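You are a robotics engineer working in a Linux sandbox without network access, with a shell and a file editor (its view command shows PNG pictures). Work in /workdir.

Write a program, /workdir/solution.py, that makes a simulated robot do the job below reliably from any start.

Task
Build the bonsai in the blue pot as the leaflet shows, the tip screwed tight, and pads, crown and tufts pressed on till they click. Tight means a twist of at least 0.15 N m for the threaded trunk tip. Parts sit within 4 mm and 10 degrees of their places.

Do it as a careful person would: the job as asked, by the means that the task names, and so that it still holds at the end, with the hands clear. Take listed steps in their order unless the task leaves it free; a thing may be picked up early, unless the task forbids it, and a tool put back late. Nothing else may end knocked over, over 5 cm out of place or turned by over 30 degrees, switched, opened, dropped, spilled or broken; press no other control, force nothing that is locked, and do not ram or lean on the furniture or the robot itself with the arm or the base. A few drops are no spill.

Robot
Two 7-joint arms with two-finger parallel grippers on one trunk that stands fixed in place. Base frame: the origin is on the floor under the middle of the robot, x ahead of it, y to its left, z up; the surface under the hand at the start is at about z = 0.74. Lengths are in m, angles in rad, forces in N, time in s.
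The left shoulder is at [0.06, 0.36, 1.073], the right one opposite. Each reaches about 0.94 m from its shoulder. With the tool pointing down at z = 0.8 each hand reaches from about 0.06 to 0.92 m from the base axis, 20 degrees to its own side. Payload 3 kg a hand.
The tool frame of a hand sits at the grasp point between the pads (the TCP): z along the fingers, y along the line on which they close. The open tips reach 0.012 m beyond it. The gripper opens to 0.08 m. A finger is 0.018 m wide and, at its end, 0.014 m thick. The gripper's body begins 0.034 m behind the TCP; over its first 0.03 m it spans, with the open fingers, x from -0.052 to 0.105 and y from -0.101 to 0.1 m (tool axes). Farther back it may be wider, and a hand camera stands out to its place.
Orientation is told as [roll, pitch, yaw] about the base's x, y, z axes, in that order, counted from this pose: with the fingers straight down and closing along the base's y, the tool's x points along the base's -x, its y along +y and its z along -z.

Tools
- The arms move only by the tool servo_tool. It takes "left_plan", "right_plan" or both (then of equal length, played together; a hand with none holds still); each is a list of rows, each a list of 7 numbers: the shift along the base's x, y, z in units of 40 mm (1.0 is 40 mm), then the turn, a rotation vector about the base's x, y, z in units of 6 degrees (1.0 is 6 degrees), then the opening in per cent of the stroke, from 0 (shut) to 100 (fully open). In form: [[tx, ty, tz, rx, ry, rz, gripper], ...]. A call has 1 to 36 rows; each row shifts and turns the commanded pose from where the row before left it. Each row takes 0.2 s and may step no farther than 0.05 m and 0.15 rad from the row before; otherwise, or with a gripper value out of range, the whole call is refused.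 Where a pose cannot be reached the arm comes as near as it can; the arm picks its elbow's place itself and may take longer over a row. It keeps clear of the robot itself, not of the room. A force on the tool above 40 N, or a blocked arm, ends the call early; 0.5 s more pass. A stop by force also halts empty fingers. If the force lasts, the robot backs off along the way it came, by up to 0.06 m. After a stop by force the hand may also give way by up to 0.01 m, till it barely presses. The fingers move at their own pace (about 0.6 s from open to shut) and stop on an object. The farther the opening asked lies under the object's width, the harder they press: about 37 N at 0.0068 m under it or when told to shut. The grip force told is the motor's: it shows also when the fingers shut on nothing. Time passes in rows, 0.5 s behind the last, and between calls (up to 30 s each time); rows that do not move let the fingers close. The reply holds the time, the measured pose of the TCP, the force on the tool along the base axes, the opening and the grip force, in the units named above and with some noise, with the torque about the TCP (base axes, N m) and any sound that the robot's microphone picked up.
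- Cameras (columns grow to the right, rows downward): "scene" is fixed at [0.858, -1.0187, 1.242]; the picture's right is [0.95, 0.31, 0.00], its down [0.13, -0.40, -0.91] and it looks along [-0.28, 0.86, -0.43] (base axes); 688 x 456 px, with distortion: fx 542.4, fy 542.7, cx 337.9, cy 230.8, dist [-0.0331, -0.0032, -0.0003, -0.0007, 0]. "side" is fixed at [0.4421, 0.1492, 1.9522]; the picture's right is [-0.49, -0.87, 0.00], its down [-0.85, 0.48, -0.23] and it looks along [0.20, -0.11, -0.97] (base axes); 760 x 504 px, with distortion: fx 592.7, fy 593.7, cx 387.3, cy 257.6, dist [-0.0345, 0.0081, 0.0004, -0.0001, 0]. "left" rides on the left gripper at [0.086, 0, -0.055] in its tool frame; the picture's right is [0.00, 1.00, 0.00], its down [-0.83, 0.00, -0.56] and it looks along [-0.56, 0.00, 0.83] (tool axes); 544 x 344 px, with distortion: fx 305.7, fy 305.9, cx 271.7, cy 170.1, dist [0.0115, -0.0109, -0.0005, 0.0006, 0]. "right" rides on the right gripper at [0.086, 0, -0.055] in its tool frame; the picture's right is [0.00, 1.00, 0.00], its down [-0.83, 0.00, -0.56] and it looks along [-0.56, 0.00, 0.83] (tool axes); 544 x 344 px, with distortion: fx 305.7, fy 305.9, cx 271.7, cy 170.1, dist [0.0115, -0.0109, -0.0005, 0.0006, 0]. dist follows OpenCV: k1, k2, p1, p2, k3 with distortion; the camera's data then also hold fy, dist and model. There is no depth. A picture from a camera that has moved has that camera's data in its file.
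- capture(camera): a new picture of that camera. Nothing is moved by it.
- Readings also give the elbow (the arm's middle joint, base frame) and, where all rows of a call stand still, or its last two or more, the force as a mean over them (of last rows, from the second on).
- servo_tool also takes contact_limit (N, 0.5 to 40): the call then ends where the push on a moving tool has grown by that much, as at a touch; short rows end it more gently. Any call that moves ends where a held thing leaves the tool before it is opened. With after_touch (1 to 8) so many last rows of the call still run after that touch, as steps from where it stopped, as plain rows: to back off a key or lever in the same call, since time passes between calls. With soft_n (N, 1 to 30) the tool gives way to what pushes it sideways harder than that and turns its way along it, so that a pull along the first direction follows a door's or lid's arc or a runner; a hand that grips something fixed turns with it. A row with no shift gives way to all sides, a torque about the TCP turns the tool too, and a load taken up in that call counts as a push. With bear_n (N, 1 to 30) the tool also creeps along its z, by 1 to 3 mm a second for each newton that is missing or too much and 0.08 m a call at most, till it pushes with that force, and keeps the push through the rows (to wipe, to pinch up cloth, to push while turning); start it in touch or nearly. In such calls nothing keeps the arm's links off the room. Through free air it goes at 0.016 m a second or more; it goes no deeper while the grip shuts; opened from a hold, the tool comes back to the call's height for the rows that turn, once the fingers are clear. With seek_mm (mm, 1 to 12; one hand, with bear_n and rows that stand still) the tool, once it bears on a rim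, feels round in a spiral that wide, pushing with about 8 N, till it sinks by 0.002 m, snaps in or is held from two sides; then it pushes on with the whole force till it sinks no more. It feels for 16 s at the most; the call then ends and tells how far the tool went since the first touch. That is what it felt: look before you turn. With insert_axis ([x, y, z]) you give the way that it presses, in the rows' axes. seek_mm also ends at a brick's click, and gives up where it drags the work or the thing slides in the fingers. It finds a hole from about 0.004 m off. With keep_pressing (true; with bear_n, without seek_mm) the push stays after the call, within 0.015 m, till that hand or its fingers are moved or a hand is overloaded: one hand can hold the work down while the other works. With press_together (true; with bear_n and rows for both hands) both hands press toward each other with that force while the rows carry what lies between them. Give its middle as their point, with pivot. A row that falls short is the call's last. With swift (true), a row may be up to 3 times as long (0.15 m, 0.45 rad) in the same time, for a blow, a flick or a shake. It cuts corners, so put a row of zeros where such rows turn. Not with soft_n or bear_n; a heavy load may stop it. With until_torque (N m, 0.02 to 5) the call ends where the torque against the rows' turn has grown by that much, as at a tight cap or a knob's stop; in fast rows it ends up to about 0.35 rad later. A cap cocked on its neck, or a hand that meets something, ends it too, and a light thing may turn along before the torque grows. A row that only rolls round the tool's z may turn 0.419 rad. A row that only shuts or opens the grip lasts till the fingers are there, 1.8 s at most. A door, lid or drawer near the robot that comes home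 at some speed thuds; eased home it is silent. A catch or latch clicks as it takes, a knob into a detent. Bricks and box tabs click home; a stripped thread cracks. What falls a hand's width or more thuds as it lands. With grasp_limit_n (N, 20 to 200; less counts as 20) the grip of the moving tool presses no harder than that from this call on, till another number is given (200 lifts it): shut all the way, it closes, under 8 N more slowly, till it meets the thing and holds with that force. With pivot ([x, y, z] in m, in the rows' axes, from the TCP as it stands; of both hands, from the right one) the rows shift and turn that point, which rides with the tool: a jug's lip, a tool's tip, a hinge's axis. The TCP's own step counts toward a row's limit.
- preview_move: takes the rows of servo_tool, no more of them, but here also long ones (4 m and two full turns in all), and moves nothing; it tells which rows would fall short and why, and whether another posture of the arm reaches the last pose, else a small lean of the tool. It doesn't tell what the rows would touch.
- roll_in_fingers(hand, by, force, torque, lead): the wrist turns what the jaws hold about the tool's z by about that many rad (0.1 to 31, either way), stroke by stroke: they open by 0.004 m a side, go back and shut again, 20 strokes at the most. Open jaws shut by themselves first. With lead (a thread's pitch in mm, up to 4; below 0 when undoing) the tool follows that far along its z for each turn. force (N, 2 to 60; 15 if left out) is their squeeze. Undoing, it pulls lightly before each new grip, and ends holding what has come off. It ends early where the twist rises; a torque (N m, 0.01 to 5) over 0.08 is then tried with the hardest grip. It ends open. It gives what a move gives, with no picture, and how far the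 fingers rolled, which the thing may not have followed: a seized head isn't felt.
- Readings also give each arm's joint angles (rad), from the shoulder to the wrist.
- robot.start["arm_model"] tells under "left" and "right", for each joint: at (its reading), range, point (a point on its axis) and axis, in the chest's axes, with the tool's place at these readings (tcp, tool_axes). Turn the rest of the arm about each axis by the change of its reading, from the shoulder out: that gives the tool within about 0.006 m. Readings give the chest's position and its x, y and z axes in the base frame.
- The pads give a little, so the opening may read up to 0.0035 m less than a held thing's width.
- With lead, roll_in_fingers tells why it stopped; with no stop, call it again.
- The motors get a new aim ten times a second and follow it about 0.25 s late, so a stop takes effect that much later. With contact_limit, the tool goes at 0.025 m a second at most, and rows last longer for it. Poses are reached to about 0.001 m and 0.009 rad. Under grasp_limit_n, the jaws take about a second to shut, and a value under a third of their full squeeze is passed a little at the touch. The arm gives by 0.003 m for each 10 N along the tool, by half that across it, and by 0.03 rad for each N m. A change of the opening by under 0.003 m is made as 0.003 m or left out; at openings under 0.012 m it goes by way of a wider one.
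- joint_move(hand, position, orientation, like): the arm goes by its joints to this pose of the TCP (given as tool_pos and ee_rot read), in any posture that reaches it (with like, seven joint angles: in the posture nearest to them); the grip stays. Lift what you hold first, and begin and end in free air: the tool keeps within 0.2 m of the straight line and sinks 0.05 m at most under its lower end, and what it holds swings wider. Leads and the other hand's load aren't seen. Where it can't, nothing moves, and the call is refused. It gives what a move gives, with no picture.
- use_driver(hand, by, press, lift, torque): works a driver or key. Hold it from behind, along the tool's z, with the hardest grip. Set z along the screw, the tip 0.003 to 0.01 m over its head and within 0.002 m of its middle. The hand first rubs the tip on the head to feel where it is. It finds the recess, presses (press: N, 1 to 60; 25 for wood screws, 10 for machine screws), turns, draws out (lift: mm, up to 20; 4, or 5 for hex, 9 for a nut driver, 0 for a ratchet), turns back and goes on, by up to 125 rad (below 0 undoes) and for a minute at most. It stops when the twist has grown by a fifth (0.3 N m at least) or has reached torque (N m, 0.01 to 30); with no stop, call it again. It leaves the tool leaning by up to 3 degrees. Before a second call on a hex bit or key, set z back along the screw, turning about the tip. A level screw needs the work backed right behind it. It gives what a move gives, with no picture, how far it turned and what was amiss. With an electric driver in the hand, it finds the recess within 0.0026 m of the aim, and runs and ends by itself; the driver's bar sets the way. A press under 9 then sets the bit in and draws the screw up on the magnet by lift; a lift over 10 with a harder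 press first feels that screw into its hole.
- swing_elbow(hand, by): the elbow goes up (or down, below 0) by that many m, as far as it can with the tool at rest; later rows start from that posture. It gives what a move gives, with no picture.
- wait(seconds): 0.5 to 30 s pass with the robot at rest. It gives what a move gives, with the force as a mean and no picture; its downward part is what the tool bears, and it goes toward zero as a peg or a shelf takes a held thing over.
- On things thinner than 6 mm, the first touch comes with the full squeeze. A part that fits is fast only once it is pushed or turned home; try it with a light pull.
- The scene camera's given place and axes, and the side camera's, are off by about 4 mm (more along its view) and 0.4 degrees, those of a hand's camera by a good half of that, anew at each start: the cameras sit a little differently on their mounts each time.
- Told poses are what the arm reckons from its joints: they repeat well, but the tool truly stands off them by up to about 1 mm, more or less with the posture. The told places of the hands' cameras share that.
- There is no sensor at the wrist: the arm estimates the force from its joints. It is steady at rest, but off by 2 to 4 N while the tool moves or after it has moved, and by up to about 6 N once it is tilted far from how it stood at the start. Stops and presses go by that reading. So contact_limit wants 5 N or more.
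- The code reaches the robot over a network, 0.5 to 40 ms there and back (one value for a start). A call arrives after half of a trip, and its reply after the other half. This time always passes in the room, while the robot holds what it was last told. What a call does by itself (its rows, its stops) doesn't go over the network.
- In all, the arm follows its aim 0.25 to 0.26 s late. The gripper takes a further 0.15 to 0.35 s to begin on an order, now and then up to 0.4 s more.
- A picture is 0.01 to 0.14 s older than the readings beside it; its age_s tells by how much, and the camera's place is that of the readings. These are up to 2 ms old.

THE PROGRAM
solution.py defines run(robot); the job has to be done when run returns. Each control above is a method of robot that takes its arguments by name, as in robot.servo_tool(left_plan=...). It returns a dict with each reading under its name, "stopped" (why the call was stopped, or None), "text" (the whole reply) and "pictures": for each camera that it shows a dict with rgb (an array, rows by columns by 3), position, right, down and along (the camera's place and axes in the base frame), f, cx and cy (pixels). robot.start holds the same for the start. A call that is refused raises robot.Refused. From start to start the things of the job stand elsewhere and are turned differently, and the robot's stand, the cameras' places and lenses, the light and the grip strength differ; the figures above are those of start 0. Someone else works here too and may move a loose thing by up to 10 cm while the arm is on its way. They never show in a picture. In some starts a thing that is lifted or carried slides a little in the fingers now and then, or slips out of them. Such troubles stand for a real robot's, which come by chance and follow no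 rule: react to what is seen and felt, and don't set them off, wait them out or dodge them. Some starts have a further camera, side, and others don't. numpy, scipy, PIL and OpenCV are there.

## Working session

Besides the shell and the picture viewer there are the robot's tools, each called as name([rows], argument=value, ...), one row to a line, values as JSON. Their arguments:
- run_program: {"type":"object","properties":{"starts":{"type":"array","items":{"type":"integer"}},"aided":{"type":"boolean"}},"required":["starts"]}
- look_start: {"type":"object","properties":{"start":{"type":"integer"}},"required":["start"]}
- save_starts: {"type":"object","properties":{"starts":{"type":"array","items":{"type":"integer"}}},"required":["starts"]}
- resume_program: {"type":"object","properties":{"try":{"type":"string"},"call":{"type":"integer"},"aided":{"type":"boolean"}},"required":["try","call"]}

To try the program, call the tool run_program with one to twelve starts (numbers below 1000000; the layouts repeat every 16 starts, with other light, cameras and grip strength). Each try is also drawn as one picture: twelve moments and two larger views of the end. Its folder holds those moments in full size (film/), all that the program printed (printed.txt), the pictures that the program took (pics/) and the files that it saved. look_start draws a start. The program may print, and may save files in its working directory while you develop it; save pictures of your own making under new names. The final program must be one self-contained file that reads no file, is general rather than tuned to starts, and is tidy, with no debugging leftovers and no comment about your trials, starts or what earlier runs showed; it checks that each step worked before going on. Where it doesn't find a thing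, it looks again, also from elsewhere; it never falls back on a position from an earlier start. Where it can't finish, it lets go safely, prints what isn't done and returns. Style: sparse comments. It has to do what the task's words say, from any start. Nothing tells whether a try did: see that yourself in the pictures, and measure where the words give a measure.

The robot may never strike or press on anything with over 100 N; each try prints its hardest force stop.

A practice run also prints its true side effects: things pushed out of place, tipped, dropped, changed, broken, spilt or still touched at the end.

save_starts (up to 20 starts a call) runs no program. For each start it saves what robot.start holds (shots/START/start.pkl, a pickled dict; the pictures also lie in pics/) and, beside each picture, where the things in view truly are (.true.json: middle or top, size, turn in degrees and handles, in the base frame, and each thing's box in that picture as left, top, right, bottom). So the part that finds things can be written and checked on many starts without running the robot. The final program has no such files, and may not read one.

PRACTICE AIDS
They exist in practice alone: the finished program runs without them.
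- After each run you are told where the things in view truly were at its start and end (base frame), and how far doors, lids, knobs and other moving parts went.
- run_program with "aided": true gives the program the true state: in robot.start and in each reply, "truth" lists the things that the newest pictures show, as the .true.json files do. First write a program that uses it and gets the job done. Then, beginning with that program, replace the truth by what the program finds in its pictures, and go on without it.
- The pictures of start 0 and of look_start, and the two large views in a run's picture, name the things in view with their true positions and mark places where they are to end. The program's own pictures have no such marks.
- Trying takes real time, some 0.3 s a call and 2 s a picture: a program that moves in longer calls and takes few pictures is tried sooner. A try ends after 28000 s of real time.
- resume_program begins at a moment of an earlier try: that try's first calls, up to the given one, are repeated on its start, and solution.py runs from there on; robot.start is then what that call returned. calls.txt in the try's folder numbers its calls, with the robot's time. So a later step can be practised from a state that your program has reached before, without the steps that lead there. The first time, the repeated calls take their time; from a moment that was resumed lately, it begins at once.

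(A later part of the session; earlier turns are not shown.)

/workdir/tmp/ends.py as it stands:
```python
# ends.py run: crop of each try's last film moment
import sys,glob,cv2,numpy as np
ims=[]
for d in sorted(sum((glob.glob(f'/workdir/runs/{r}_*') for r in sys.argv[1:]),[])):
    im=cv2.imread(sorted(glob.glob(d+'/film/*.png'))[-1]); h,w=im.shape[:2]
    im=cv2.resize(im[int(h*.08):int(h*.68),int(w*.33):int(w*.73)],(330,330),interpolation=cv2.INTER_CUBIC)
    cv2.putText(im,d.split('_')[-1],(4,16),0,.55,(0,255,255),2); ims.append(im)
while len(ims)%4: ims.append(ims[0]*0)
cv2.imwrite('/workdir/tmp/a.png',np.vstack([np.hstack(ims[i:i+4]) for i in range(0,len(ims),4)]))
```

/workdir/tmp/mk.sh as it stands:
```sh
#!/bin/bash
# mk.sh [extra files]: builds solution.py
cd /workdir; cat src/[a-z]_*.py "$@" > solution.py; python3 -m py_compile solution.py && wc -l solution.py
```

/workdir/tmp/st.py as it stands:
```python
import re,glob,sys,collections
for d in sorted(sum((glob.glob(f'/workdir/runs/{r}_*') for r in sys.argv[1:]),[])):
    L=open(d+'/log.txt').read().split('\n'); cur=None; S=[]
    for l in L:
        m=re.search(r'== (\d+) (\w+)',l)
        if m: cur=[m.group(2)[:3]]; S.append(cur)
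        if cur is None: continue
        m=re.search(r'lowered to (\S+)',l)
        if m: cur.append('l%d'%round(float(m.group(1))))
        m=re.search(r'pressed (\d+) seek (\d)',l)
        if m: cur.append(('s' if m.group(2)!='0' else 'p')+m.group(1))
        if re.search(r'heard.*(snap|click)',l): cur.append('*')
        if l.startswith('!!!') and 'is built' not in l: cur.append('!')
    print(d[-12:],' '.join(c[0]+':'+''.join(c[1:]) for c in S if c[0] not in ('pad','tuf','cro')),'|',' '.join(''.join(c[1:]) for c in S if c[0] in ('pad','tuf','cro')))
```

```bash
cd /workdir && grep -v "elbow\|   part \|   pot \|   held \|   built " runs/064_start163/log.txt | cut -c1-190
```

```text
[157|9|c83] inspect medium rock [861.  -20.6 756.3] z[-0.95, -0.27, -0.14] h1.0 False True 15
[157|9|c83] pot [694.4  20.5 741.4] z[-0.0, -0.0, 1.0] h-90.4 mounts [array([ 0.8,  1.5, -0. ,  0.3,  1.2,  5.2, -1.2]), array([ 2.8,  0.6,  1.7,  0.4,  3.7, -0. , -0.7])]
[157|9|c83] loose 20 [('crown', 568, -135, 0), ('pad', 620, -435, 0), ('pad', 683, -198, 0), ('pad', 505, -420, 0), ('pad', 878, -320, 0), ('pad', 500, -300, 0), ('pad', 835, -178, 0), ('pad
[157|12|c83] >> shift_pot [-40.   0.   0.]mm [  0.  -0. -20.]deg
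[175|13|c85]     travel left [0.4 0.2 0.1]mm [ 0.2  0.2 -0.1]deg ik [1.35, 0.44, -0.81, 2.18, -0.31, 0.15, -2.17] real [0.53, 0.32, 0.01, 2.1, -1.04, 0.35, -1.68]
[188|13|c92] looks_bare True [16, 17, 18]
[200|13|c100]    gripped [19] [-0.2 -0.3 -0.7]mm [ 0.  -0.  -0.1]deg share 0.95 n773 last 0.95 n773
[203|13|c103] >> move_aside ('pad', array([810. , -22.5]))
[203|14|c103] plan pad right cost 1.17 lean -29 w 52 at [ 0.   0.  10.5] drop 0 from [804.9 -22.5 759. ] z[0.48, -0.0, -0.87] h-0.0 to [ 764.9 -260.   759. ] z[0.48, -0.0, -0.87] h-0.0
[227|14|c115]   took pad w 0.0486 grip 35.0
[233|15|c117]     travel right [-0.1 -0.4 -0.4]mm [ 0.1 -0.2  0.2]deg ik [0.34, 0.79, -0.17, 1.86, 0.26, 0.02, -3.16] real [0.03, 0.78, 0.04, 1.81, -0.75, 0.07, -2.35]
[239|24|c120] >> shift_pot [-34.6  20.    0. ]mm [ 0.  0. 20.]deg
[239|24|c120] >> move_aside ('tuft', array([575.,  80.]))
[239|26|c120] plan tuft right cost 0.66 lean 8 w 28 at [0.  0.  7.5] drop 0 from [574.   80.4 757.3] z[0.13, -0.05, -0.99] h160.0 to [ 559.1 -230.5  757.3] z[0.12, 0.07, -0.99] h-150.0
[268|27|c130]   took tuft w 0.0256 grip 35.1
[290|27|c137]     travel left [ 0.4  0.5 -0.6]mm [ 0.   0.1 -0.2]deg ik [1.68, 0.49, -1.06, 2.34, 0.17, 0.09, -2.53] real [0.88, 0.24, -0.36, 2.25, -1.03, 0.26, -1.65]
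[305|28|c146] looks_bare True [25, 26, 27]
[318|28|c154]    gripped [28] [-0.3  0.1  0.3]mm [0. 0. 0.]deg share 0.96 n776 last 0.96 n776
[321|28|c157] >> move_aside ('medium rock', array([861. , -20.6]))
[321|30|c157] plan medium rock right cost 1.71 lean -65 w 28 at [0.  0.  7.5] drop 0 from [842.6 -25.2 760.5] z[0.54, 0.07, -0.84] h-161.6 to [ 768.2 -456.   763.1] z[0.67, 0.39, -0.63] h30.
[346|30|c170]   took medium rock w 0.0252 grip 35.0
[424|38|c215] inspect medium rock [ 773.9 -454.9  740.8] z[0.0, 0.0, 1.0] h0.0 True True 46
[424|38|c215] pot [620.3  40.2 740.2] z[-0.0, -0.0, 1.0] h-90.9 mounts [array([ 0.8,  1.5, -0. ,  0.3,  1.2,  5.2, -1.2]), array([ 2.8,  0.6,  1.7,  0.4,  3.7, -0. , -0.7])]
[424|38|c215] loose 20 [('crown', 568, -135, 0), ('pad', 620, -435, 0), ('pad', 683, -198, 0), ('pad', 628, -320, 0), ('pad', 833, -180, 0), ('pad', 768, -260, 0), ('pad', 878, -320, 0), ('p
[424|42|c215] >> shift_pot [ 74.6 -19.8   0.6]mm [-0.1  0.1  0.9]deg
[424|42|c215] >> move_aside ('large rock', array([527.7,  -1.5]))
[424|42|c215] plan large rock left cost 0.08 lean -0 w 36 at [0.  0.  2.5] drop 0 from [527.7  -1.5 762.3] z[-0.0, 0.0, -1.0] h-3.7 to [815.  205.  762.3] z[0.0, 0.0, -1.0] h-150.0
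[452|42|c227]   took large rock w 0.0346 grip 34.6
[492|45|c244] looks_bare True [49, 50, 51]
[508|45|c253]    gripped [52] [ 0.4 -0.1 -0.4]mm [-0. -0. -0.]deg share 0.95 n772 last 0.95 n772
[511|45|c256] >> make_room 
[511|51|c256] == 0 large rock
[511|54|c256] plan large rock left cost 0.59 lean -8 w 36 at [0.  0.  7.5] drop 0 from [814.2 204.2 767.3] z[0.1, 0.1, -0.99] h44.5 to [662.3 -45.2 804.8] z[-0.11, -0.09, -0.99] h-140.0
[536|54|c269]   took large rock w 0.0338 grip 35.2
[552|57|c277]   lowered to -0.8 (asked -2) off [ 0.5  0.2 -0.8]mm [-0.1 -0.1  0. ]deg F [-1.1, 0.9, 3.0] w 0.0338
[555|57|c279] >> confirm 
[555|57|c280] == 1 medium rock
[555|60|c280] plan medium rock right cost 0.78 lean -0 w 28 at [0.  0.  7.5] drop 0 from [ 773.9 -454.9  763.3] z[0.0, 0.0, -1.0] h180.0 to [723.6 -53.7 800.8] z[0.0, 0.0, -1.0] h-90.0
[583|61|c295]   took medium rock w 0.0248 grip 35.1
[594|61|c304]   lowered to -0.9 (asked -2) off [-0.1  0.2 -0.9]mm [-0.1 -0.1  0. ]deg F [1.1, 1.1, 3.7] w 0.0248
[597|61|c306] >> confirm 
[597|61|c307] == 2 small rock
[597|66|c307] plan small rock right cost 1.55 lean -8 w 22 at [0.  0.  7.5] drop 0 from [ 813.  -118.5  761.3] z[0.13, -0.05, -0.99] h-21.4 to [659.2  90.8 798.8] z[-0.09, 0.11, -0.99] h130.
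[614|66|c317]   took small rock w 0.0191 grip 35.1
[635|67|c329]   lowered to -1.2 (asked -2) off [ 0.   0.4 -1.2]mm [ 0.1 -0.  -0. ]deg F [-0.8, 1.8, 2.9] w 0.0191
[638|67|c331] >> confirm 
[638|67|c332] == 3 tuft
[638|70|c332] plan tuft right cost 0.90 lean -0 w 28 at [0.  0.  7.5] drop 0 from [467.5 -82.5 757.3] z[0.0, 0.0, -1.0] h180.0 to [654.7  -4.4 803.6] z[0.0, 0.0, -1.0] h-120.0
[654|70|c342]   took tuft w 0.0256 grip 34.5
[662|71|c348]   lowered to 5.8 (asked -2) off [-0.4 -0.5  5.8]mm [0.1 0.1 0. ]deg F [-0.8, 0.0, 0.3] w 0.0256
[662|71|c349]     right stopped: stopped in row 3 (right hand): it sank and bears again, or is held from two sides; the commanded pose is now the measured one | heard None F [-1.3, -1.2, 2.2
[668|71|c349]   pressed 19 seek 6 off [-1.2 -2.1  0.4]mm [ 0.3 -0.1  0.1]deg F [-1.3, -1.2, 2.2] w 0.0256
[668|71|c350]     right stopped: None | heard snap F [-13.5, -6.9, 24.7] w 0.0256 z 0.8028 []
[670|71|c350]   pressed 24 seek 0 off [-1.3 -2.  -1.1]mm [ 0.5 -0.1  0. ]deg F [-13.5, -6.9, 24.7] w 0.0256
```

```bash
cd /workdir && cp -r src src_bak13; bash tmp/mk.sh tmp/dev.py; awk 'length>120' src/*.py
```

```text
2670 solution.py
```

run_program(starts=[161,162,164,165,166,167,168,169,170,171,172,173])

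```text
start 161: the program ran to its end; ended at 1675 s after 857 calls; force stops 0; side effects: none; picture: runs/065_start161/film.png
truly, at the start (base frame, m): glazed pot middle [0.608, -0.198, 0.839], turned -112.0 degrees; large rock middle [0.46, -0.063, 0.76], turned -94.0 degrees; medium rock middle [0.291, -0.326, 0.755], turned 125.0 degrees; small rock middle [0.41, -0.093, 0.753], turned 151.0 degrees; thickest trunk section middle [0.479, 0.131, 0.768], turned 174.0 degrees; thick trunk section middle [0.493, 0.235, 0.768], turned -12.0 degrees; medium trunk section middle [0.353, 0.042, 0.758], turned -100.0 degrees; thin trunk section middle [0.648, 0.205, 0.768], turned 119.0 degrees; thinnest trunk section middle [0.525, 0.342, 0.759], turned 37.0 degrees; blossom tuft middle [0.316, -0.103, 0.75], turned -55.0 degrees; blossom tuft middle [0.369, -0.256, 0.75], turned 116.0 degrees; foliage pad middle [0.442, -0.325, 0.75], turned -92.0 degrees; foliage pad middle [0.366, -0.405, 0.75], turned 144.0 degrees; foliage pad middle [0.629, -0.533, 0.75], turned 93.0 degrees; foliage pad middle [0.377, -0.502, 0.75], turned 146.0 degrees; foliage pad middle [0.309, -0.627, 0.75], turned -169.0 degrees
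truly, at the end (base frame, m): glazed pot middle [0.574, -0.218, 0.839], turned -132.0 degrees; large rock middle [0.507, -0.244, 0.797], turned -122.0 degrees; medium rock middle [0.544, -0.292, 0.792], turned -6.0 degrees; small rock middle [0.596, -0.141, 0.79], turned -54.0 degrees; thickest trunk section middle [0.623, -0.191, 0.817], turned -132.0 degrees; thick trunk section middle [0.567, -0.26, 0.843], turned -132.0 degrees; medium trunk section middle [0.615, -0.242, 0.869], turned -131.0 degrees; thin trunk section middle [0.607, -0.208, 0.895], turned -132.0 degrees; thinnest trunk section middle [0.576, -0.237, 0.921], turned -132.0 degrees; blossom tuft middle [0.568, -0.165, 0.796], turned -165.0 degrees; blossom tuft middle [0.528, -0.209, 0.796], turned -74.0 degrees; foliage pad middle [0.674, -0.179, 0.836], turned 28.0 degrees; foliage pad middle [0.559, -0.31, 0.862], turned 94.0 degrees; foliage pad middle [0.629, -0.292, 0.888], turned -144.0 degrees; foliage pad middle [0.664, -0.246, 0.888], turned -174.0 degrees; foliage pad middle [0.55, -0.257, 0.94], turned -48.0 degrees
large rock: the large rock slipped out
large rock: the large rock slipped out
large rock: the large rock slipped out
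small rock: the small rock is not where it was
The bonsai is built.

start 162: the program ran to its end; ended at 1218 s after 665 calls; force stops 0; side effects: none; picture: runs/065_start162/film.png
truly, at the start (base frame, m): glazed pot middle [0.698, -0.032, 0.839], turned -92.0 degrees; large rock middle [0.538, -0.022, 0.76], turned -117.0 degrees; medium rock middle [0.685, -0.384, 0.755], turned 52.0 degrees; small rock middle [0.652, -0.178, 0.753], turned -96.0 degrees; thickest trunk section middle [0.565, 0.248, 0.768], turned -178.0 degrees; thick trunk section middle [0.547, 0.37, 0.763], turned 162.0 degrees; medium trunk section middle [0.551, 0.156, 0.768], turned -91.0 degrees; thin trunk section middle [0.691, 0.421, 0.759], turned 166.0 degrees; thinnest trunk section middle [0.809, 0.194, 0.759], turned 125.0 degrees; blossom tuft middle [0.725, -0.25, 0.75], turned 101.0 degrees; blossom tuft middle [0.462, 0.26, 0.75], turned -176.0 degrees; foliage pad middle [0.829, -0.3, 0.75], turned -15.0 degrees; foliage pad middle [0.62, -0.301, 0.75], turned -10.0 degrees; foliage pad middle [0.78, -0.39, 0.75], turned 99.0 degrees; foliage pad middle [0.501, -0.102, 0.75], turned 80.0 degrees; foliage pad middle [0.576, -0.109, 0.75], turned -10.0 degrees
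truly, at the end (base frame, m): glazed pot middle [0.698, -0.034, 0.839], turned -92.0 degrees; large rock middle [0.662, -0.1, 0.797], turned 144.0 degrees; medium rock middle [0.722, -0.109, 0.792], turned 71.0 degrees; small rock middle [0.664, 0.039, 0.79], turned 128.0 degrees; thickest trunk section middle [0.719, 0.018, 0.817], turned -92.0 degrees; thick trunk section middle [0.719, -0.07, 0.843], turned -91.0 degrees; medium trunk section middle [0.745, -0.026, 0.869], turned -92.0 degrees; thin trunk section middle [0.717, -0.004, 0.895], turned -93.0 degrees; thinnest trunk section middle [0.712, -0.047, 0.921], turned -92.0 degrees; blossom tuft middle [0.657, -0.057, 0.796], turned 71.0 degrees; blossom tuft middle [0.659, 0.003, 0.796], turned -56.0 degrees; foliage pad middle [0.787, -0.056, 0.888], turned 74.0 degrees; foliage pad middle [0.746, -0.113, 0.862], turned -30.0 degrees; foliage pad middle [0.709, 0.03, 0.914], turned -141.0 degrees; foliage pad middle [0.692, 0.078, 0.836], turned 160.0 degrees; foliage pad middle [0.749, 0.06, 0.836], turned -111.0 degrees
medium rock: the medium rock is not where it was
The bonsai is built.

start 164: the program ran to its end; ended at 1598 s after 802 calls; force stops 0; side effects: none; picture: runs/065_start164/film.png
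truly, at the start (base frame, m): glazed pot middle [0.745, 0.07, 0.839], turned -90.0 degrees; large rock middle [0.597, 0.145, 0.76], turned -84.0 degrees; medium rock middle [0.55, 0.09, 0.755], turned 71.0 degrees; small rock middle [0.639, -0.031, 0.753], turned -148.0 degrees; thickest trunk section middle [0.615, 0.348, 0.768], turned -178.0 degrees; thick trunk section middle [0.578, 0.54, 0.755], turned -3.0 degrees; medium trunk section middle [0.649, 0.233, 0.764], turned 179.0 degrees; thin trunk section middle [0.843, 0.405, 0.759], turned 83.0 degrees; thinnest trunk section middle [0.736, 0.533, 0.759], turned -144.0 degrees; blossom tuft middle [0.524, 0.167, 0.75], turned -66.0 degrees; blossom tuft middle [0.6, 0.029, 0.75], turned -100.0 degrees; foliage pad middle [0.539, -0.14, 0.75], turned 178.0 degrees; foliage pad middle [0.555, -0.054, 0.75], turned 125.0 degrees; foliage pad middle [0.667, -0.338, 0.75], turned -67.0 degrees; foliage pad middle [0.914, -0.23, 0.75], turned -69.0 degrees; foliage pad middle [0.835, -0.11, 0.75], turned -94.0 degrees
truly, at the end (base frame, m): glazed pot middle [0.706, 0.071, 0.839], turned -91.0 degrees; large rock middle [0.672, 0.005, 0.797], turned -155.0 degrees; medium rock middle [0.733, -0.002, 0.792], turned -65.0 degrees; small rock middle [0.673, 0.144, 0.79], turned -46.0 degrees; thickest trunk section middle [0.727, 0.124, 0.817], turned -91.0 degrees; thick trunk section middle [0.727, 0.035, 0.843], turned -91.0 degrees; medium trunk section middle [0.753, 0.08, 0.869], turned -91.0 degrees; thin trunk section middle [0.724, 0.101, 0.895], turned -91.0 degrees; thinnest trunk section middle [0.72, 0.059, 0.921], turned -92.0 degrees; blossom tuft middle [0.667, 0.108, 0.796], turned -159.0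 degrees; blossom tuft middle [0.666, 0.048, 0.796], turned -42.0 degrees; foliage pad middle [0.754, -0.008, 0.862], turned 157.0 degrees; foliage pad middle [0.757, 0.166, 0.836], turned -6.0 degrees; foliage pad middle [0.796, 0.051, 0.888], turned 123.0 degrees; foliage pad middle [0.716, 0.135, 0.914], turned -140.0 degrees; foliage pad middle [0.698, -0.024, 0.862], turned -54.0 degrees
large rock: the white section is not where it was
The bonsai is built.

start 165: the program ran to its end; ended at 1130 s after 588 calls; force stops 0; side effects: none; picture: runs/065_start165/film.png
truly, at the start (base frame, m): glazed pot middle [0.663, -0.081, 0.839], turned -171.0 degrees; large rock middle [0.485, -0.114, 0.76], turned -110.0 degrees; medium rock middle [0.553, 0.073, 0.755], turned -115.0 degrees; small rock middle [0.411, -0.298, 0.753], turned 115.0 degrees; thickest trunk section middle [0.454, 0.267, 0.768], turned -176.0 degrees; thick trunk section middle [0.476, 0.41, 0.763], turned -160.0 degrees; medium trunk section middle [0.444, 0.174, 0.768], turned -89.0 degrees; thin trunk section middle [0.704, 0.231, 0.759], turned 109.0 degrees; thinnest trunk section middle [0.6, 0.191, 0.768], turned -105.0 degrees; blossom tuft middle [0.347, 0.046, 0.75], turned 97.0 degrees; blossom tuft middle [0.432, -0.054, 0.75], turned -45.0 degrees; foliage pad middle [0.389, -0.145, 0.75], turned -26.0 degrees; foliage pad middle [0.638, -0.376, 0.75], turned 14.0 degrees; foliage pad middle [0.411, -0.411, 0.75], turned 124.0 degrees; foliage pad middle [0.699, -0.25, 0.75], turned -5.0 degrees; foliage pad middle [0.604, -0.296, 0.75], turned 153.0 degrees
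truly, at the end (base frame, m): glazed pot middle [0.664, -0.079, 0.839], turned -170.0 degrees; large rock middle [0.591, -0.056, 0.797], turned 48.0 degrees; medium rock middle [0.596, -0.12, 0.792], turned 125.0 degrees; small rock middle [0.729, -0.031, 0.79], turned 84.0 degrees; thickest trunk section middle [0.72, -0.09, 0.817], turned -171.0 degrees; thick trunk section middle [0.633, -0.108, 0.843], turned -169.0 degrees; medium trunk section middle [0.682, -0.123, 0.869], turned -170.0 degrees; thin trunk section middle [0.697, -0.091, 0.895], turned -169.0 degrees; thinnest trunk section middle [0.654, -0.096, 0.921], turned -170.0 degrees; blossom tuft middle [0.693, -0.034, 0.796], turned -38.0 degrees; blossom tuft middle [0.634, -0.044, 0.796], turned 119.0 degrees; foliage pad middle [0.661, -0.171, 0.888], turned -75.0 degrees; foliage pad middle [0.717, -0.157, 0.888], turned 124.0 degrees; foliage pad middle [0.728, -0.075, 0.914], turned 84.0 degrees; foliage pad middle [0.767, -0.112, 0.836], turned 105.0 degrees; foliage pad middle [0.774, -0.052, 0.836], turned 113.0 degrees
tuft: the grip missed the tuft
The bonsai is built.

start 166: the program ran to its end; ended at 1163 s after 597 calls; force stops 0; side effects: none; picture: runs/065_start166/film.png
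truly, at the start (base frame, m): glazed pot middle [0.736, 0.109, 0.839], turned 110.0 degrees; large rock middle [0.583, 0.181, 0.76], turned -73.0 degrees; medium rock middle [0.497, 0.022, 0.755], turned 107.0 degrees; small rock middle [0.545, 0.093, 0.753], turned -73.0 degrees; thickest trunk section middle [0.565, 0.398, 0.768], turned -178.0 degrees; thick trunk section middle [0.564, 0.503, 0.768], turned -4.0 degrees; medium trunk section middle [0.551, 0.306, 0.768], turned -91.0 degrees; thin trunk section middle [0.768, 0.547, 0.759], turned 55.0 degrees; thinnest trunk section middle [0.809, 0.435, 0.759], turned -15.0 degrees; blossom tuft middle [0.52, 0.223, 0.75], turned 87.0 degrees; blossom tuft middle [0.456, 0.382, 0.75], turned -158.0 degrees; foliage pad middle [0.789, -0.124, 0.75], turned -119.0 degrees; foliage pad middle [0.593, -0.104, 0.75], turned -72.0 degrees; foliage pad middle [0.499, -0.348, 0.75], turned -53.0 degrees; foliage pad middle [0.669, -0.215, 0.75], turned 132.0 degrees; foliage pad middle [0.872, -0.224, 0.75], turned 98.0 degrees
truly, at the end (base frame, m): glazed pot middle [0.69, 0.104, 0.839], turned 131.0 degrees; large rock middle [0.674, 0.175, 0.797], turned -130.0 degrees; medium rock middle [0.621, 0.142, 0.792], turned -86.0 degrees; small rock middle [0.763, 0.074, 0.79], turned 88.0 degrees; thickest trunk section middle [0.71, 0.051, 0.817], turned 131.0 degrees; thick trunk section middle [0.65, 0.117, 0.843], turned 130.0 degrees; medium trunk section middle [0.661, 0.066, 0.869], turned 132.0 degrees; thin trunk section middle [0.696, 0.069, 0.895], turned 131.0 degrees; thinnest trunk section middle [0.671, 0.104, 0.921], turned 130.0 degrees; blossom tuft middle [0.704, 0.148, 0.796], turned 87.0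 degrees; blossom tuft middle [0.743, 0.102, 0.796], turned -168.0 degrees; foliage pad middle [0.632, 0.181, 0.862], turned 134.0 degrees; foliage pad middle [0.77, 0.025, 0.836], turned -79.0 degrees; foliage pad middle [0.656, 0.132, 0.94], turned -102.0 degrees; foliage pad middle [0.601, 0.131, 0.862], turned -27.0 degrees; foliage pad middle [0.65, 0.018, 0.888], turned -153.0 degrees
The bonsai is built.

start 167: the program ran to its end; ended at 1158 s after 629 calls; force stops 0; side effects: none; picture: runs/065_start167/film.png
truly, at the start (base frame, m): glazed pot middle [0.591, 0.015, 0.839], turned -89.0 degrees; large rock middle [0.396, 0.103, 0.76], turned -67.0 degrees; medium rock middle [0.449, 0.036, 0.755], turned -103.0 degrees; small rock middle [0.444, -0.059, 0.753], turned -47.0 degrees; thickest trunk section middle [0.446, 0.329, 0.768], turned -176.0 degrees; thick trunk section middle [0.419, 0.521, 0.759], turned 131.0 degrees; medium trunk section middle [0.415, 0.209, 0.767], turned -94.0 degrees; thin trunk section middle [0.678, 0.39, 0.759], turned 104.0 degrees; thinnest trunk section middle [0.539, 0.241, 0.768], turned 7.0 degrees; blossom tuft middle [0.385, -0.054, 0.75], turned -159.0 degrees; blossom tuft middle [0.754, 0.062, 0.75], turned 133.0 degrees; foliage pad middle [0.382, 0.023, 0.75], turned -76.0 degrees; foliage pad middle [0.411, -0.137, 0.75], turned -92.0 degrees; foliage pad middle [0.585, -0.2, 0.75], turned 57.0 degrees; foliage pad middle [0.748, -0.184, 0.75], turned 63.0 degrees; foliage pad middle [0.395, -0.392, 0.75], turned -96.0 degrees
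truly, at the end (base frame, m): glazed pot middle [0.594, 0.013, 0.839], turned -88.0 degrees; large rock middle [0.561, -0.053, 0.797], turned 39.0 degrees; medium rock middle [0.624, -0.06, 0.792], turned -14.0 degrees; small rock middle [0.556, 0.084, 0.79], turned -82.0 degrees; thickest trunk section middle [0.612, 0.066, 0.817], turned -88.0 degrees; thick trunk section middle [0.617, -0.022, 0.843], turned -88.0 degrees; medium trunk section middle [0.64, 0.025, 0.869], turned -88.0 degrees; thin trunk section middle [0.61, 0.044, 0.895], turned -88.0 degrees; thinnest trunk section middle [0.608, 0.001, 0.921], turned -89.0 degrees; blossom tuft middle [0.553, 0.048, 0.796], turned -108.0 degrees; blossom tuft middle [0.555, -0.012, 0.796], turned -36.0 degrees; foliage pad middle [0.639, 0.11, 0.836], turned 45.0 degrees; foliage pad middle [0.591, -0.083, 0.862], turned -12.0 degrees; foliage pad middle [0.581, 0.125, 0.836], turned 138.0 degrees; foliage pad middle [0.646, -0.063, 0.862], turned -30.0 degrees; foliage pad middle [0.603, -0.031, 0.94], turned 34.0 degrees
The bonsai is built.

start 168: the program ran to its end; ended at 1161 s after 614 calls; force stops 0; side effects: none; picture: runs/065_start168/film.png
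truly, at the start (base frame, m): glazed pot middle [0.591, -0.021, 0.839], turned -82.0 degrees; large rock middle [0.406, -0.022, 0.76], turned -90.0 degrees; medium rock middle [0.35, 0.11, 0.755], turned -67.0 degrees; small rock middle [0.775, -0.316, 0.753], turned 42.0 degrees; thickest trunk section middle [0.383, 0.336, 0.761], turned 146.0 degrees; thick trunk section middle [0.403, 0.527, 0.755], turned 119.0 degrees; medium trunk section middle [0.491, 0.195, 0.767], turned 62.0 degrees; thin trunk section middle [0.549, 0.401, 0.768], turned 116.0 degrees; thinnest trunk section middle [0.712, -0.021, 0.759], turned 96.0 degrees; blossom tuft middle [0.443, 0.098, 0.75], turned -75.0 degrees; blossom tuft middle [0.38, -0.111, 0.75], turned 72.0 degrees; foliage pad middle [0.47, -0.278, 0.75], turned -78.0 degrees; foliage pad middle [0.489, -0.453, 0.75], turned 149.0 degrees; foliage pad middle [0.407, -0.359, 0.75], turned 90.0 degrees; foliage pad middle [0.488, -0.204, 0.75], turned -93.0 degrees; foliage pad middle [0.448, -0.117, 0.75], turned -150.0 degrees
truly, at the end (base frame, m): glazed pot middle [0.593, -0.022, 0.839], turned -82.0 degrees; large rock middle [0.57, -0.092, 0.797], turned -145.0 degrees; medium rock middle [0.631, -0.093, 0.792], turned -151.0 degrees; small rock middle [0.547, 0.045, 0.79], turned 84.0 degrees; thickest trunk section middle [0.605, 0.033, 0.817], turned -83.0 degrees; thick trunk section middle [0.62, -0.055, 0.843], turned -82.0 degrees; medium trunk section middle [0.638, -0.006, 0.869], turned -81.0 degrees; thin trunk section middle [0.607, 0.01, 0.895], turned -83.0 degrees; thinnest trunk section middle [0.609, -0.033, 0.921], turned -83.0 degrees; blossom tuft middle [0.557, -0.051, 0.796], turned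 -139.0 degrees; blossom tuft middle [0.549, 0.008, 0.796], turned 8.0 degrees; foliage pad middle [0.685, -0.027, 0.888], turned 19.0 degrees; foliage pad middle [0.607, -0.065, 0.94], turned -131.0 degrees; foliage pad middle [0.593, 0.042, 0.914], turned 163.0 degrees; foliage pad middle [0.601, -0.118, 0.862], turned 141.0 degrees; foliage pad middle [0.629, 0.079, 0.836], turned 139.0 degrees
The bonsai is built.

start 169: the program ran to its end; ended at 1328 s after 752 calls; force stops 0; side effects: none; picture: runs/065_start169/film.png
truly, at the start (base frame, m): glazed pot middle [0.634, -0.08, 0.839], turned 169.0 degrees; large rock middle [0.478, 0.006, 0.76], turned -83.0 degrees; medium rock middle [0.722, 0.082, 0.755], turned 129.0 degrees; small rock middle [0.554, -0.37, 0.753], turned 130.0 degrees; thickest trunk section middle [0.515, 0.248, 0.768], turned -178.0 degrees; thick trunk section middle [0.501, 0.411, 0.76], turned 32.0 degrees; medium trunk section middle [0.574, 0.081, 0.756], turned 113.0 degrees; thin trunk section middle [0.695, 0.379, 0.77], turned -1.0 degrees; thinnest trunk section middle [0.696, 0.331, 0.77], turned -178.0 degrees; blossom tuft middle [0.408, -0.056, 0.75], turned -138.0 degrees; blossom tuft middle [0.441, 0.062, 0.75], turned -113.0 degrees; foliage pad middle [0.816, -0.308, 0.75], turned 173.0 degrees; foliage pad middle [0.44, -0.298, 0.75], turned -43.0 degrees; foliage pad middle [0.443, -0.516, 0.75], turned 14.0 degrees; foliage pad middle [0.729, -0.301, 0.75], turned 5.0 degrees; foliage pad middle [0.534, -0.303, 0.75], turned -85.0 degrees
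truly, at the end (base frame, m): glazed pot middle [0.634, -0.084, 0.839], turned 163.0 degrees; large rock middle [0.583, -0.032, 0.797], turned -98.0 degrees; medium rock middle [0.556, -0.088, 0.792], turned -35.0 degrees; small rock middle [0.713, -0.07, 0.79], turned -111.0 degrees; thickest trunk section middle [0.679, -0.118, 0.817], turned 163.0 degrees; thick trunk section middle [0.593, -0.095, 0.843], turned 163.0 degrees; medium trunk section middle [0.63, -0.131, 0.869], turned 163.0 degrees; thin trunk section middle [0.658, -0.11, 0.895], turned 163.0 degrees; thinnest trunk section middle [0.619, -0.094, 0.921], turned 162.0 degrees; blossom tuft middle [0.623, -0.039, 0.796], turned 16.0 degrees; blossom tuft middle [0.68, -0.056, 0.796], turned -119.0 degrees; foliage pad middle [0.59, -0.165, 0.888], turned -139.0 degrees; foliage pad middle [0.646, -0.177, 0.888], turned 66.0 degrees; foliage pad middle [0.59, -0.078, 0.94], turned -153.0 degrees; foliage pad middle [0.544, -0.051, 0.862], turned -21.0 degrees; foliage pad middle [0.545, -0.109, 0.862], turned -151.0 degrees
pad on the blue section: the pad is not where it was
pad on the orange section: the pad slipped out
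pad on the orange section: the pad slipped out
The bonsai is built.

start 170: the program ran to its end; ended at 1202 s after 624 calls; force stops 0; side effects: none; picture: runs/065_start170/film.png
truly, at the start (base frame, m): glazed pot middle [0.645, 0.02, 0.839], turned -90.0 degrees; large rock middle [0.523, -0.022, 0.76], turned -73.0 degrees; medium rock middle [0.485, 0.095, 0.755], turned 72.0 degrees; small rock middle [0.544, -0.223, 0.753], turned 80.0 degrees; thickest trunk section middle [0.493, 0.341, 0.764], turned 19.0 degrees; thick trunk section middle [0.51, 0.468, 0.759], turned -16.0 degrees; medium trunk section middle [0.479, 0.22, 0.768], turned -95.0 degrees; thin trunk section middle [0.654, 0.457, 0.768], turned -83.0 degrees; thinnest trunk section middle [0.772, 0.273, 0.759], turned -54.0 degrees; blossom tuft middle [0.427, -0.058, 0.75], turned 73.0 degrees; blossom tuft middle [0.537, 0.113, 0.75], turned -115.0 degrees; foliage pad middle [0.506, -0.133, 0.75], turned 13.0 degrees; foliage pad middle [0.496, -0.337, 0.75], turned 7.0 degrees; foliage pad middle [0.859, -0.205, 0.75], turned -45.0 degrees; foliage pad middle [0.462, -0.225, 0.75], turned -177.0 degrees; foliage pad middle [0.415, 0.025, 0.75], turned 62.0 degrees
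truly, at the end (base frame, m): glazed pot middle [0.625, -0.016, 0.839], turned -91.0 degrees; large rock middle [0.59, -0.082, 0.797], turned 153.0 degrees; medium rock middle [0.652, -0.091, 0.792], turned 142.0 degrees; small rock middle [0.591, 0.057, 0.79], turned 6.0 degrees; thickest trunk section middle [0.645, 0.037, 0.817], turned -91.0 degrees; thick trunk section middle [0.647, -0.052, 0.843], turned -90.0 degrees; medium trunk section middle [0.672, -0.006, 0.869], turned -90.0 degrees; thin trunk section middle [0.642, 0.014, 0.895], turned -88.0 degrees; thinnest trunk section middle [0.64, -0.028, 0.921], turned -90.0 degrees; blossom tuft middle [0.586, 0.021, 0.796], turned 133.0 degrees; blossom tuft middle [0.585, -0.039, 0.796], turned -175.0 degrees; foliage pad middle [0.675, 0.079, 0.836], turned -107.0 degrees; foliage pad middle [0.634, -0.06, 0.94], turned 117.0 degrees; foliage pad middle [0.632, 0.048, 0.914], turned -165.0 degrees; foliage pad middle [0.715, -0.034, 0.888], turned -57.0 degrees; foliage pad middle [0.62, -0.112, 0.862], turned 82.0 degrees
The bonsai is built.

start 171: the program ran to its end; ended at 1277 s after 661 calls; force stops 0; side effects: none; picture: runs/065_start171/film.png
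truly, at the start (base frame, m): glazed pot middle [0.764, 0.073, 0.839], turned 11.0 degrees; large rock middle [0.549, 0.048, 0.76], turned -61.0 degrees; medium rock middle [0.725, -0.174, 0.755], turned -105.0 degrees; small rock middle [0.724, -0.113, 0.753], turned 88.0 degrees; thickest trunk section middle [0.563, 0.339, 0.768], turned -177.0 degrees; thick trunk section middle [0.576, 0.519, 0.759], turned 72.0 degrees; medium trunk section middle [0.724, 0.237, 0.765], turned 157.0 degrees; thin trunk section middle [0.784, 0.564, 0.759], turned -171.0 degrees; thinnest trunk section middle [0.818, 0.446, 0.759], turned 30.0 degrees; blossom tuft middle [0.566, 0.127, 0.75], turned -85.0 degrees; blossom tuft middle [0.76, -0.064, 0.75], turned -147.0 degrees; foliage pad middle [0.567, -0.064, 0.75], turned 15.0 degrees; foliage pad middle [0.685, -0.291, 0.75], turned -153.0 degrees; foliage pad middle [0.534, -0.386, 0.75], turned -22.0 degrees; foliage pad middle [0.844, -0.282, 0.75], turned -21.0 degrees; foliage pad middle [0.498, -0.143, 0.75], turned -98.0 degrees
truly, at the end (base frame, m): glazed pot middle [0.721, 0.076, 0.839], turned 11.0 degrees; large rock middle [0.792, 0.055, 0.797], turned 82.0 degrees; medium rock middle [0.789, 0.119, 0.792], turned 4.0 degrees; small rock middle [0.658, 0.027, 0.79], turned 80.0 degrees; thickest trunk section middle [0.666, 0.084, 0.817], turned 11.0 degrees; thick trunk section middle [0.752, 0.104, 0.843], turned 11.0 degrees; medium trunk section middle [0.702, 0.119, 0.869], turned 12.0 degrees; thin trunk section middle [0.688, 0.086, 0.895], turned 13.0 degrees; thinnest trunk section middle [0.731, 0.092, 0.921], turned 11.0 degrees; blossom tuft middle [0.694, 0.029, 0.796], turned -15.0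 degrees; blossom tuft middle [0.753, 0.041, 0.796], turned -166.0 degrees; foliage pad middle [0.618, 0.104, 0.836], turned 5.0 degrees; foliage pad middle [0.721, 0.168, 0.888], turned -73.0 degrees; foliage pad middle [0.763, 0.091, 0.94], turned -42.0 degrees; foliage pad middle [0.666, 0.152, 0.888], turned 28.0 degrees; foliage pad middle [0.817, 0.088, 0.862], turned -28.0 degrees
The bonsai is built.

start 172: the program ran to its end; ended at 1132 s after 596 calls; force stops 0; side effects: none; picture: runs/065_start172/film.png
truly, at the start (base frame, m): glazed pot middle [0.751, -0.043, 0.839], turned 23.0 degrees; large rock middle [0.556, 0.017, 0.76], turned -102.0 degrees; medium rock middle [0.529, -0.211, 0.755], turned 98.0 degrees; small rock middle [0.708, -0.397, 0.753], turned 111.0 degrees; thickest trunk section middle [0.496, 0.38, 0.762], turned -167.0 degrees; thick trunk section middle [0.724, 0.445, 0.755], turned 25.0 degrees; medium trunk section middle [0.555, 0.098, 0.756], turned 91.0 degrees; thin trunk section middle [0.692, 0.153, 0.768], turned 81.0 degrees; thinnest trunk section middle [0.748, 0.186, 0.768], turned 78.0 degrees; blossom tuft middle [0.566, -0.294, 0.75], turned 30.0 degrees; blossom tuft middle [0.445, 0.259, 0.75], turned -149.0 degrees; foliage pad middle [0.538, -0.086, 0.75], turned -74.0 degrees; foliage pad middle [0.786, -0.25, 0.75], turned -108.0 degrees; foliage pad middle [0.487, -0.509, 0.75], turned -25.0 degrees; foliage pad middle [0.577, -0.481, 0.75], turned -24.0 degrees; foliage pad middle [0.552, -0.405, 0.75], turned -176.0 degrees
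truly, at the end (base frame, m): glazed pot middle [0.71, -0.045, 0.839], turned 43.0 degrees; large rock middle [0.783, -0.025, 0.797], turned -99.0 degrees; medium rock middle [0.743, 0.026, 0.792], turned 35.0 degrees; small rock middle [0.683, -0.122, 0.79], turned -80.0 degrees; thickest trunk section middle [0.658, -0.068, 0.817], turned 43.0 degrees; thick trunk section middle [0.721, -0.005, 0.843], turned 43.0 degrees; medium trunk section middle [0.671, -0.019, 0.869], turned 44.0 degrees; thin trunk section middle [0.676, -0.054, 0.895], turned 44.0 degrees; thinnest trunk section middle [0.709, -0.027, 0.921], turned 43.0 degrees; blossom tuft middle [0.755, -0.058, 0.796], turned 31.0 degrees; blossom tuft middle [0.711, -0.099, 0.796], turned -99.0 degrees; foliage pad middle [0.635, -0.129, 0.836], turned -14.0 degrees; foliage pad middle [0.784, 0.016, 0.862], turned -98.0 degrees; foliage pad middle [0.737, -0.01, 0.94], turned -55.0 degrees; foliage pad middle [0.658, -0.084, 0.914], turned 177.0 degrees; foliage pad middle [0.661, 0.033, 0.888], turned 74.0 degrees
The bonsai is built.

start 173: the program ran to its end; ended at 1225 s after 646 calls; force stops 0; side effects: none; picture: runs/065_start173/film.png
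truly, at the start (base frame, m): glazed pot middle [0.729, 0.074, 0.839], turned 178.0 degrees; large rock middle [0.59, -0.093, 0.76], turned -54.0 degrees; medium rock middle [0.746, -0.037, 0.755], turned -94.0 degrees; small rock middle [0.684, -0.061, 0.753], turned -123.0 degrees; thickest trunk section middle [0.552, 0.295, 0.768], turned -178.0 degrees; thick trunk section middle [0.536, 0.476, 0.755], turned -169.0 degrees; medium trunk section middle [0.514, 0.19, 0.767], turned -99.0 degrees; thin trunk section middle [0.8, 0.219, 0.759], turned -4.0 degrees; thinnest trunk section middle [0.776, 0.344, 0.759], turned -174.0 degrees; blossom tuft middle [0.481, -0.117, 0.75], turned -61.0 degrees; blossom tuft middle [0.701, -0.12, 0.75], turned -54.0 degrees; foliage pad middle [0.505, -0.304, 0.75], turned 52.0 degrees; foliage pad middle [0.556, -0.223, 0.75], turned 2.0 degrees; foliage pad middle [0.809, -0.44, 0.75], turned -71.0 degrees; foliage pad middle [0.545, 0.037, 0.75], turned 68.0 degrees; foliage pad middle [0.835, -0.31, 0.75], turned 19.0 degrees
truly, at the end (base frame, m): glazed pot middle [0.661, 0.031, 0.839], turned -163.0 degrees; large rock middle [0.588, 0.046, 0.797], turned -13.0 degrees; medium rock middle [0.598, -0.019, 0.792], turned 156.0 degrees; small rock middle [0.718, 0.086, 0.79], turned 177.0 degrees; thickest trunk section middle [0.717, 0.029, 0.817], turned -162.0 degrees; thick trunk section middle [0.633, -0.001, 0.843], turned -162.0 degrees; medium trunk section middle [0.684, -0.01, 0.869], turned -161.0 degrees; thin trunk section middle [0.695, 0.024, 0.895], turned -162.0 degrees; thinnest trunk section middle [0.653, 0.014, 0.921], turned -163.0 degrees; blossom tuft middle [0.683, 0.08, 0.796], turned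 -42.0 degrees; blossom tuft middle [0.626, 0.062, 0.796], turned -145.0 degrees; foliage pad middle [0.602, -0.04, 0.862], turned 51.0 degrees; foliage pad middle [0.764, 0.075, 0.836], turned 51.0 degrees; foliage pad middle [0.621, 0.01, 0.94], turned 109.0 degrees; foliage pad middle [0.767, 0.015, 0.836], turned 107.0 degrees; foliage pad middle [0.671, -0.06, 0.888], turned 179.0 degrees
The bonsai is built.
```

```bash
cd /workdir; grep -n "leant" runs/065_*/log.txt | cut -c1-200; cd tmp; python3 st.py 065; python3 ends.py 065; grep -v "elbow" ../runs/065_start161/log.txt | grep -B8 -A3 "slipped out" | cut -c1-220 | head -60; grep -B8 -A4 "grip missed" ../runs/065_start165/log.txt | cut -c1-220
```

```text
runs/065_start167/log.txt:11:[124|41|c60]     NOTE the left forearm leant on something, up to 5 N
runs/065_start167/log.txt:12:[124|41|c61]     NOTE the left forearm leant on something, up to 8 N
runs/065_start167/log.txt:13:[126|41|c62]     NOTE the left forearm leant on something, up to 7 N
065_start161 lar:!! lar:! lar:l3l6l3 med:l0 sma:! sma:l0 red:l33 yel:l70 blu:l48 whi:l13 ora:l1 tip:l4 | l1*p19 l1*p19 l0*p19 l0*p19 l1*p19 l2*p19 l1*p19 l1*p19 l7*s19 l2*p19 l0*p19
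065_start162 lar:l-1 med:! med:l-1 sma:l-1 red:l34 yel:l8 blu:l1 whi:l49s9l3 ora:l23s9l1 tip:l5 | l7*s19 l1p19*p24 l1p19*p24 l0*p19 l7*s19 l2p19*p24 l0*p19 l8*s19 l7s19*p24 l7s19*p24 l6*s19
065_start164 lar:l0 med:l-1 sma:l0 red:l34 yel:l7 blu:l0 whi:l48s9l12 ora:l23s9l1 tip:l12s8 | l7*s19 l6*s19 l8*s19 l1*p19 l9*s19 l8*s19 l2*p19 l1*p19 l8*s19 l7*s19 l8*s19
065_start165 lar:l-1 med:l0 sma:l0 red:l36 yel:l69 blu:l48 whi:l22 ora:l1 tip:l4 | l-1p19*p24 ! l2*p19 l0*p19 l1*p19 l-1*p19 l0*p19 l3*p19 l0p19*p24 l1p19*p24 l1*p19 l8*s19
065_start166 lar:l1 med:l0 sma:l4l5l6l-2 red:l97 yel:l102s9l7 blu:l44 whi:l22 ora:l23s9l1 tip:l11s8 | l6s19*p24 l7*s19 l1*p19 l6*s19 l2*p19 l2*p19 l6s19*p24 l1*p19 l1*p19 l2*p19 l1*p19
065_start167 lar:l0 med:l-1 sma:l-1 red:l33 yel:l8 blu:l46 whi:l15 ora:l1 tip:l4 | l0*p19 l1*p19 l1*p19 l1*p19 l0*p19 l6*s19 l0*p19 l2*p19 l2p19*p24 l2p19*p24 l1*p19
065_start168 lar:l0 med:l-1 sma:l0 red:l41 yel:l102s9l7 blu:l44 whi:l18 ora:l24s9l1 tip:l12s8 | l1*p19 l3*p19 l1*p19 l0p19*p24 l8*s19 l9*s19 l1*p19 l8*s19 l8*s19 l1*p19 l0*p19
065_start169 lar:l0 med:l5l6l5l0 sma:l4l5l5l4l-2 red:l94 yel:l101s9l11 blu:l39 whi:l50s9l11 ora:l2 tip:l12s8 | l6*s19 l7*s19 l1*p19 l7s19*p24 l9*s19 l6*s19 l6s19*p24 ! l7s19*p24 l2*p19 ! ! l1*p19 l0*p19
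065_start170 lar:l-1 med:l-1 sma:l0 red:l101 yel:l67 blu:l45 whi:l22 ora:l0 tip:l12s8 | l6s19*p24 l1*p19 l2*p19 l1*p19 l1*p19 l7*s19 l2*p19 l1*p19 l2*p19 l1*p19 l1*p19
065_start171 lar:l0 med:l-1 sma:l-1 red:l37 yel:l9 blu:l47 whi:l22 ora:l0 tip:l11s8 | l1p19*p24 l1p19*p24 l7*s19 l6*s19 l1p19*p24 l2*p19 l8*s19 l1*p19 l10*s19 l9*s19 l1*p19
065_start172 lar:l0 med:l0 sma:l-1 red:l36 yel:l8 blu:l39 whi:l22 ora:l1 tip:l9s8 | l1p19*p24 l6*s19 l1*p19 l1*p19 l7*s19 l2*p19 l8*s19 l2*p19 l1*p19 l7*s19 l6*s19
065_start173 lar:l-1 med:l5l6l6l6l5l0 sma:l-1 red:l96 yel:l73 blu:l44 whi:l20 ora:l1 tip:l10s8 | l6*s19 l6*s19 l1*p19 l1p19*p24 l7*s19 l7*s19 l8*s19 l0*p19 l7s19*p24 l1*p19 l7*s19
[90|10|c56] loose 20 [('crown', 745, -403, 0), ('pad', 628, -533, 0), ('pad', 418, -638, 0), ('pad', 308, -625, 0), ('pad', 440, -325, 0), ('pad', 365, -405, 0), ('pad', 375, -500, 0), ('pad', 468, -408, 0), ('pad', 398,
[90|15|c56] >> shift_pot [0. 0. 0.]mm [0. 0. 0.]deg
[90|15|c56] >> make_room 
[90|27|c56] == 0 large rock
[90|36|c56] plan large rock right cost 0.58 lean -8 w 36 at [0.  0.  7.5] drop 0 from [458.1 -63.1 767.8] z[-0.13, -0.05, -0.99] h-157.5 to [ 552.7 -246.4  805.3] z[-0.13, -0.05, -0.99] h-160.0
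[131|36|c60]    part [21] [ 0.4 -0.3  0. ]mm [0. 0. 0.]deg share 0.75 n68 last 0.75 n68
[134|36|c64]    part [21, 22] [ 0.2 -0.1  0.2]mm [-0.  0.  0.]deg share 0.70 n170 last 0.68 n102
[139|36|c69]     right stopped: stopped in row 6 (right hand): the held thing left the tool; the commanded pose is now the measured one | heard None F [0.0, 1.1, -1.8] w 0.0 z 0.8083 []
!!! large rock: the large rock slipped out
[207|45|c111] inspect large rock [509.7 -85.9 760.8] z[0.1, 0.94, -0.32] h-95.1 False True 37
[207|45|c111] pot [ 607.8 -198.3  741.3] z[0.0, 0.0, 1.0] h-111.9 mounts [array([ 1.1,  0.3,  0.2,  0.8,  0. ,  1.1, -3.8]), array([-1.3, -1.3,  3.3, -1.9, -1.4,  4.6, -2.4])]
[207|45|c111] loose 20 [('crown', 748, -405, 0), ('pad', 418, -638, 0), ('pad', 628, -533, 0), ('pad', 308, -625, 0), ('pad', 365, -405, 0), ('pad', 440, -325, 0), ('pad', 468, -408, 0), ('pad', 378, -500, 0), ('pad', 39
--
[238|68|c116]    part [38] [-0.1  0.1 -0.8]mm [0.2 0.  0.4]deg share 0.72 n76 last 0.72 n76
[241|68|c120]    part [38, 39] [ 0.4  0.3 -1.9]mm [ 0.3 -0.   0.4]deg share 0.80 n187 last 0.84 n111
[241|68|c120]   REPLAN large rock w 0.045 grip 0.0
[241|68|c120] >> move_aside ('large rock', array([510. , -85.5]))
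[241|79|c120] plan large rock left cost 1.46 lean -85 w 36 at [0.  0.  7.5] drop 0 from [511.9 -64.6 759.1] z[-0.03, -0.39, -0.92] h84.9 to [393.6 397.5 769.4] z[-0.42, -0.72, -0.55] h-120.0
[262|79|c123]    part [40] [ 0.7 -1.7  2.7]mm [ 0.5  0.2 -4.1]deg share 0.85 n102 last 0.85 n102
[265|79|c127]    part [40, 41] [0.2 0.  0.1]mm [1.4 0.6 0.1]deg share 0.86 n223 last 0.86 n122
[272|79|c135]     left stopped: stopped in row 6 (left hand): the held thing left the tool; the commanded pose is now the measured one | heard None F [-0.1, 0.7, -2.4] w 0.0 z 0.803 []
!!! large rock: the large rock slipped out
[333|87|c169] inspect large rock [ 493.5 -123.   741.4] z[0.0, 0.0, 1.0] h0.0 True True 56
[333|87|c169] pot [ 607.7 -198.4  741.4] z[-0.0, 0.0, 1.0] h-111.9 mounts [array([ 1.1,  0.3,  0.2,  0.8,  0. ,  1.1, -3.8]), array([-1.3, -1.3,  3.3, -1.9, -1.4,  4.6, -2.4])]
[333|87|c169] loose 20 [('crown', 745, -403, 0), ('pad', 418, -638, 0), ('pad', 628, -533, 0), ('pad', 308, -625, 0), ('pad', 365, -405, 0), ('pad', 468, -408, 0), ('pad', 440, -325, 0), ('pad', 375, -500, 0), ('pad', 39
--
[333|91|c169] >> make_room 
[333|102|c169] == 0 large rock
[333|109|c169] plan large rock right cost 0.58 lean -8 w 36 at [0.  0.  7.5] drop 0 from [ 492.7 -122.3  767.8] z[0.11, -0.09, -0.99] h-40.0 to [ 552.6 -246.7  805.3] z[-0.13, -0.04, -0.99] h-161.9
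[362|109|c171]    part [57] [-0.3 -0.1 -0. ]mm [-0. -0. -0.]deg share 0.72 n68 last 0.72 n68
[363|109|c173]    part [57, 58] [-0.1  0.1 -0. ]mm [-0.  0.  0.]deg share 0.83 n169 last 0.89 n101
[372|109|c180]   took large rock w 0.031 grip 31.7
[372|110|c181]     right stopped: stopped in row 7 (right hand): the held thing left the tool; the commanded pose is now the measured one | heard thud F [0.5, 1.3, -1.2] w 0.0 z 0.952 []
[374|110|c181]     travel right [-57.9 119.   30.4]mm [  0.6  -0.1 117.9]deg ik [0.23, 0.16, 0.0, 2.26, -0.02, 0.86, -0.08] real [0.1, 0.0, 0.41, 2.42, -0.2, 0.7, -1.71]
!!! large rock: the large rock slipped out
[443|118|c225] inspect large rock [536.8 -82.4 760.9] z[0.17, -0.97, -0.15] h124.9 False True 73
[443|118|c225] pot [ 607.8 -198.3  741.5] z[-0.0, -0.0, 1.0] h-111.9 mounts [array([ 1.1,  0.3,  0.2,  0.8,  0. ,  1.1, -3.8]), array([-1.3, -1.3,  3.3, -1.9, -1.4,  4.6, -2.4])]
[443|118|c225] loose 20 [('crown', 743, -403, 0), ('pad', 418, -638, 0), ('pad', 628, -533, 0), ('pad', 308, -625, 0), ('pad', 365, -405, 0), ('pad', 440, -325, 0), ('pad', 375, -500, 0), ('pad', 468, -408, 0), ('pad', 3
[271|68|c135]   lowered to -0.6 (asked -2) off [ 0.5 -0.3 -0.6]mm [-0.1 -0.   0.1]deg F [2.5, -0.5, 3.2] w 0.0262
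[273|68|c136]   pressed 19 seek 0 off [ 1.  -0.1 -1. ]mm [-0.  -0.3  0.1]deg F [-2.4, -5.6, 18.7] w 0.0262
[273|68|c137]     right stopped: None | heard snap F [-4.7, -6.7, 23.2] w 0.0262 z 0.8004 []
[275|68|c137]   pressed 24 seek 0 off [ 1.1 -0.4 -4.3]mm [ 0.1 -0.4  0.1]deg F [-4.7, -6.7, 23.2] w 0.0262
[278|68|c139] == 4 tuft
[278|72|c139] plan tuft right cost 0.90 lean -0 w 28 at [0.  0.  7.5] drop 0 from [345.   45.  756.2] z[0.0, 0.0, -1.0] h180.0 to [692.3 -34.1 802.5] z[0.0, 0.0, -1.0] h-130.0
[289|72|c142]    part [40] [ 0.9 -0.1  0. ]mm [-0.  0. -0.]deg share 1.00 n59 last 1.00 n59
[290|72|c144]    part [40, 41] [ 0.5 -0.3  0.1]mm [-0. -0.  0.]deg share 0.97 n143 last 0.99 n84
!!! tuft: the grip missed the tuft
[352|79|c179]     travel right [-0.2  1.2  1.6]mm [ 0.1 -0.1  0.4]deg ik [-0.71, -0.88, 1.83, 2.52, 1.24, 0.62, -2.99] real [0.44, 0.17, 0.4, 2.57, -0.84, 0.34, -1.53]
[359|79|c184] inspect tuft [361.   -5.4 739.7] z[0.0, 0.0, 1.0] h0.0 True True 56
[359|79|c184] pot [663.6 -79.4 739.8] z[-0.0, 0.0, 1.0] h-170.6 mounts [array([ 0.1,  1.2, -1.2, -0.3,  4.2, -1.9,  1.9]), array([ 0.4, -1.5,  7. , -2.5,  2.4,  0.2,  3.8])]
[359|79|c184] loose 16 [('crown', 678, -493, 0), ('pad', 410, -543, 0), ('pad', 475, 85, 0), ('pad', 388, -143, 0), ('pad', 698, -250, 0), ('pad', 603, -295, 0), ('pad', 410, -410, 0), ('pad', 638, -375, 0), ('pad', 493,
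```

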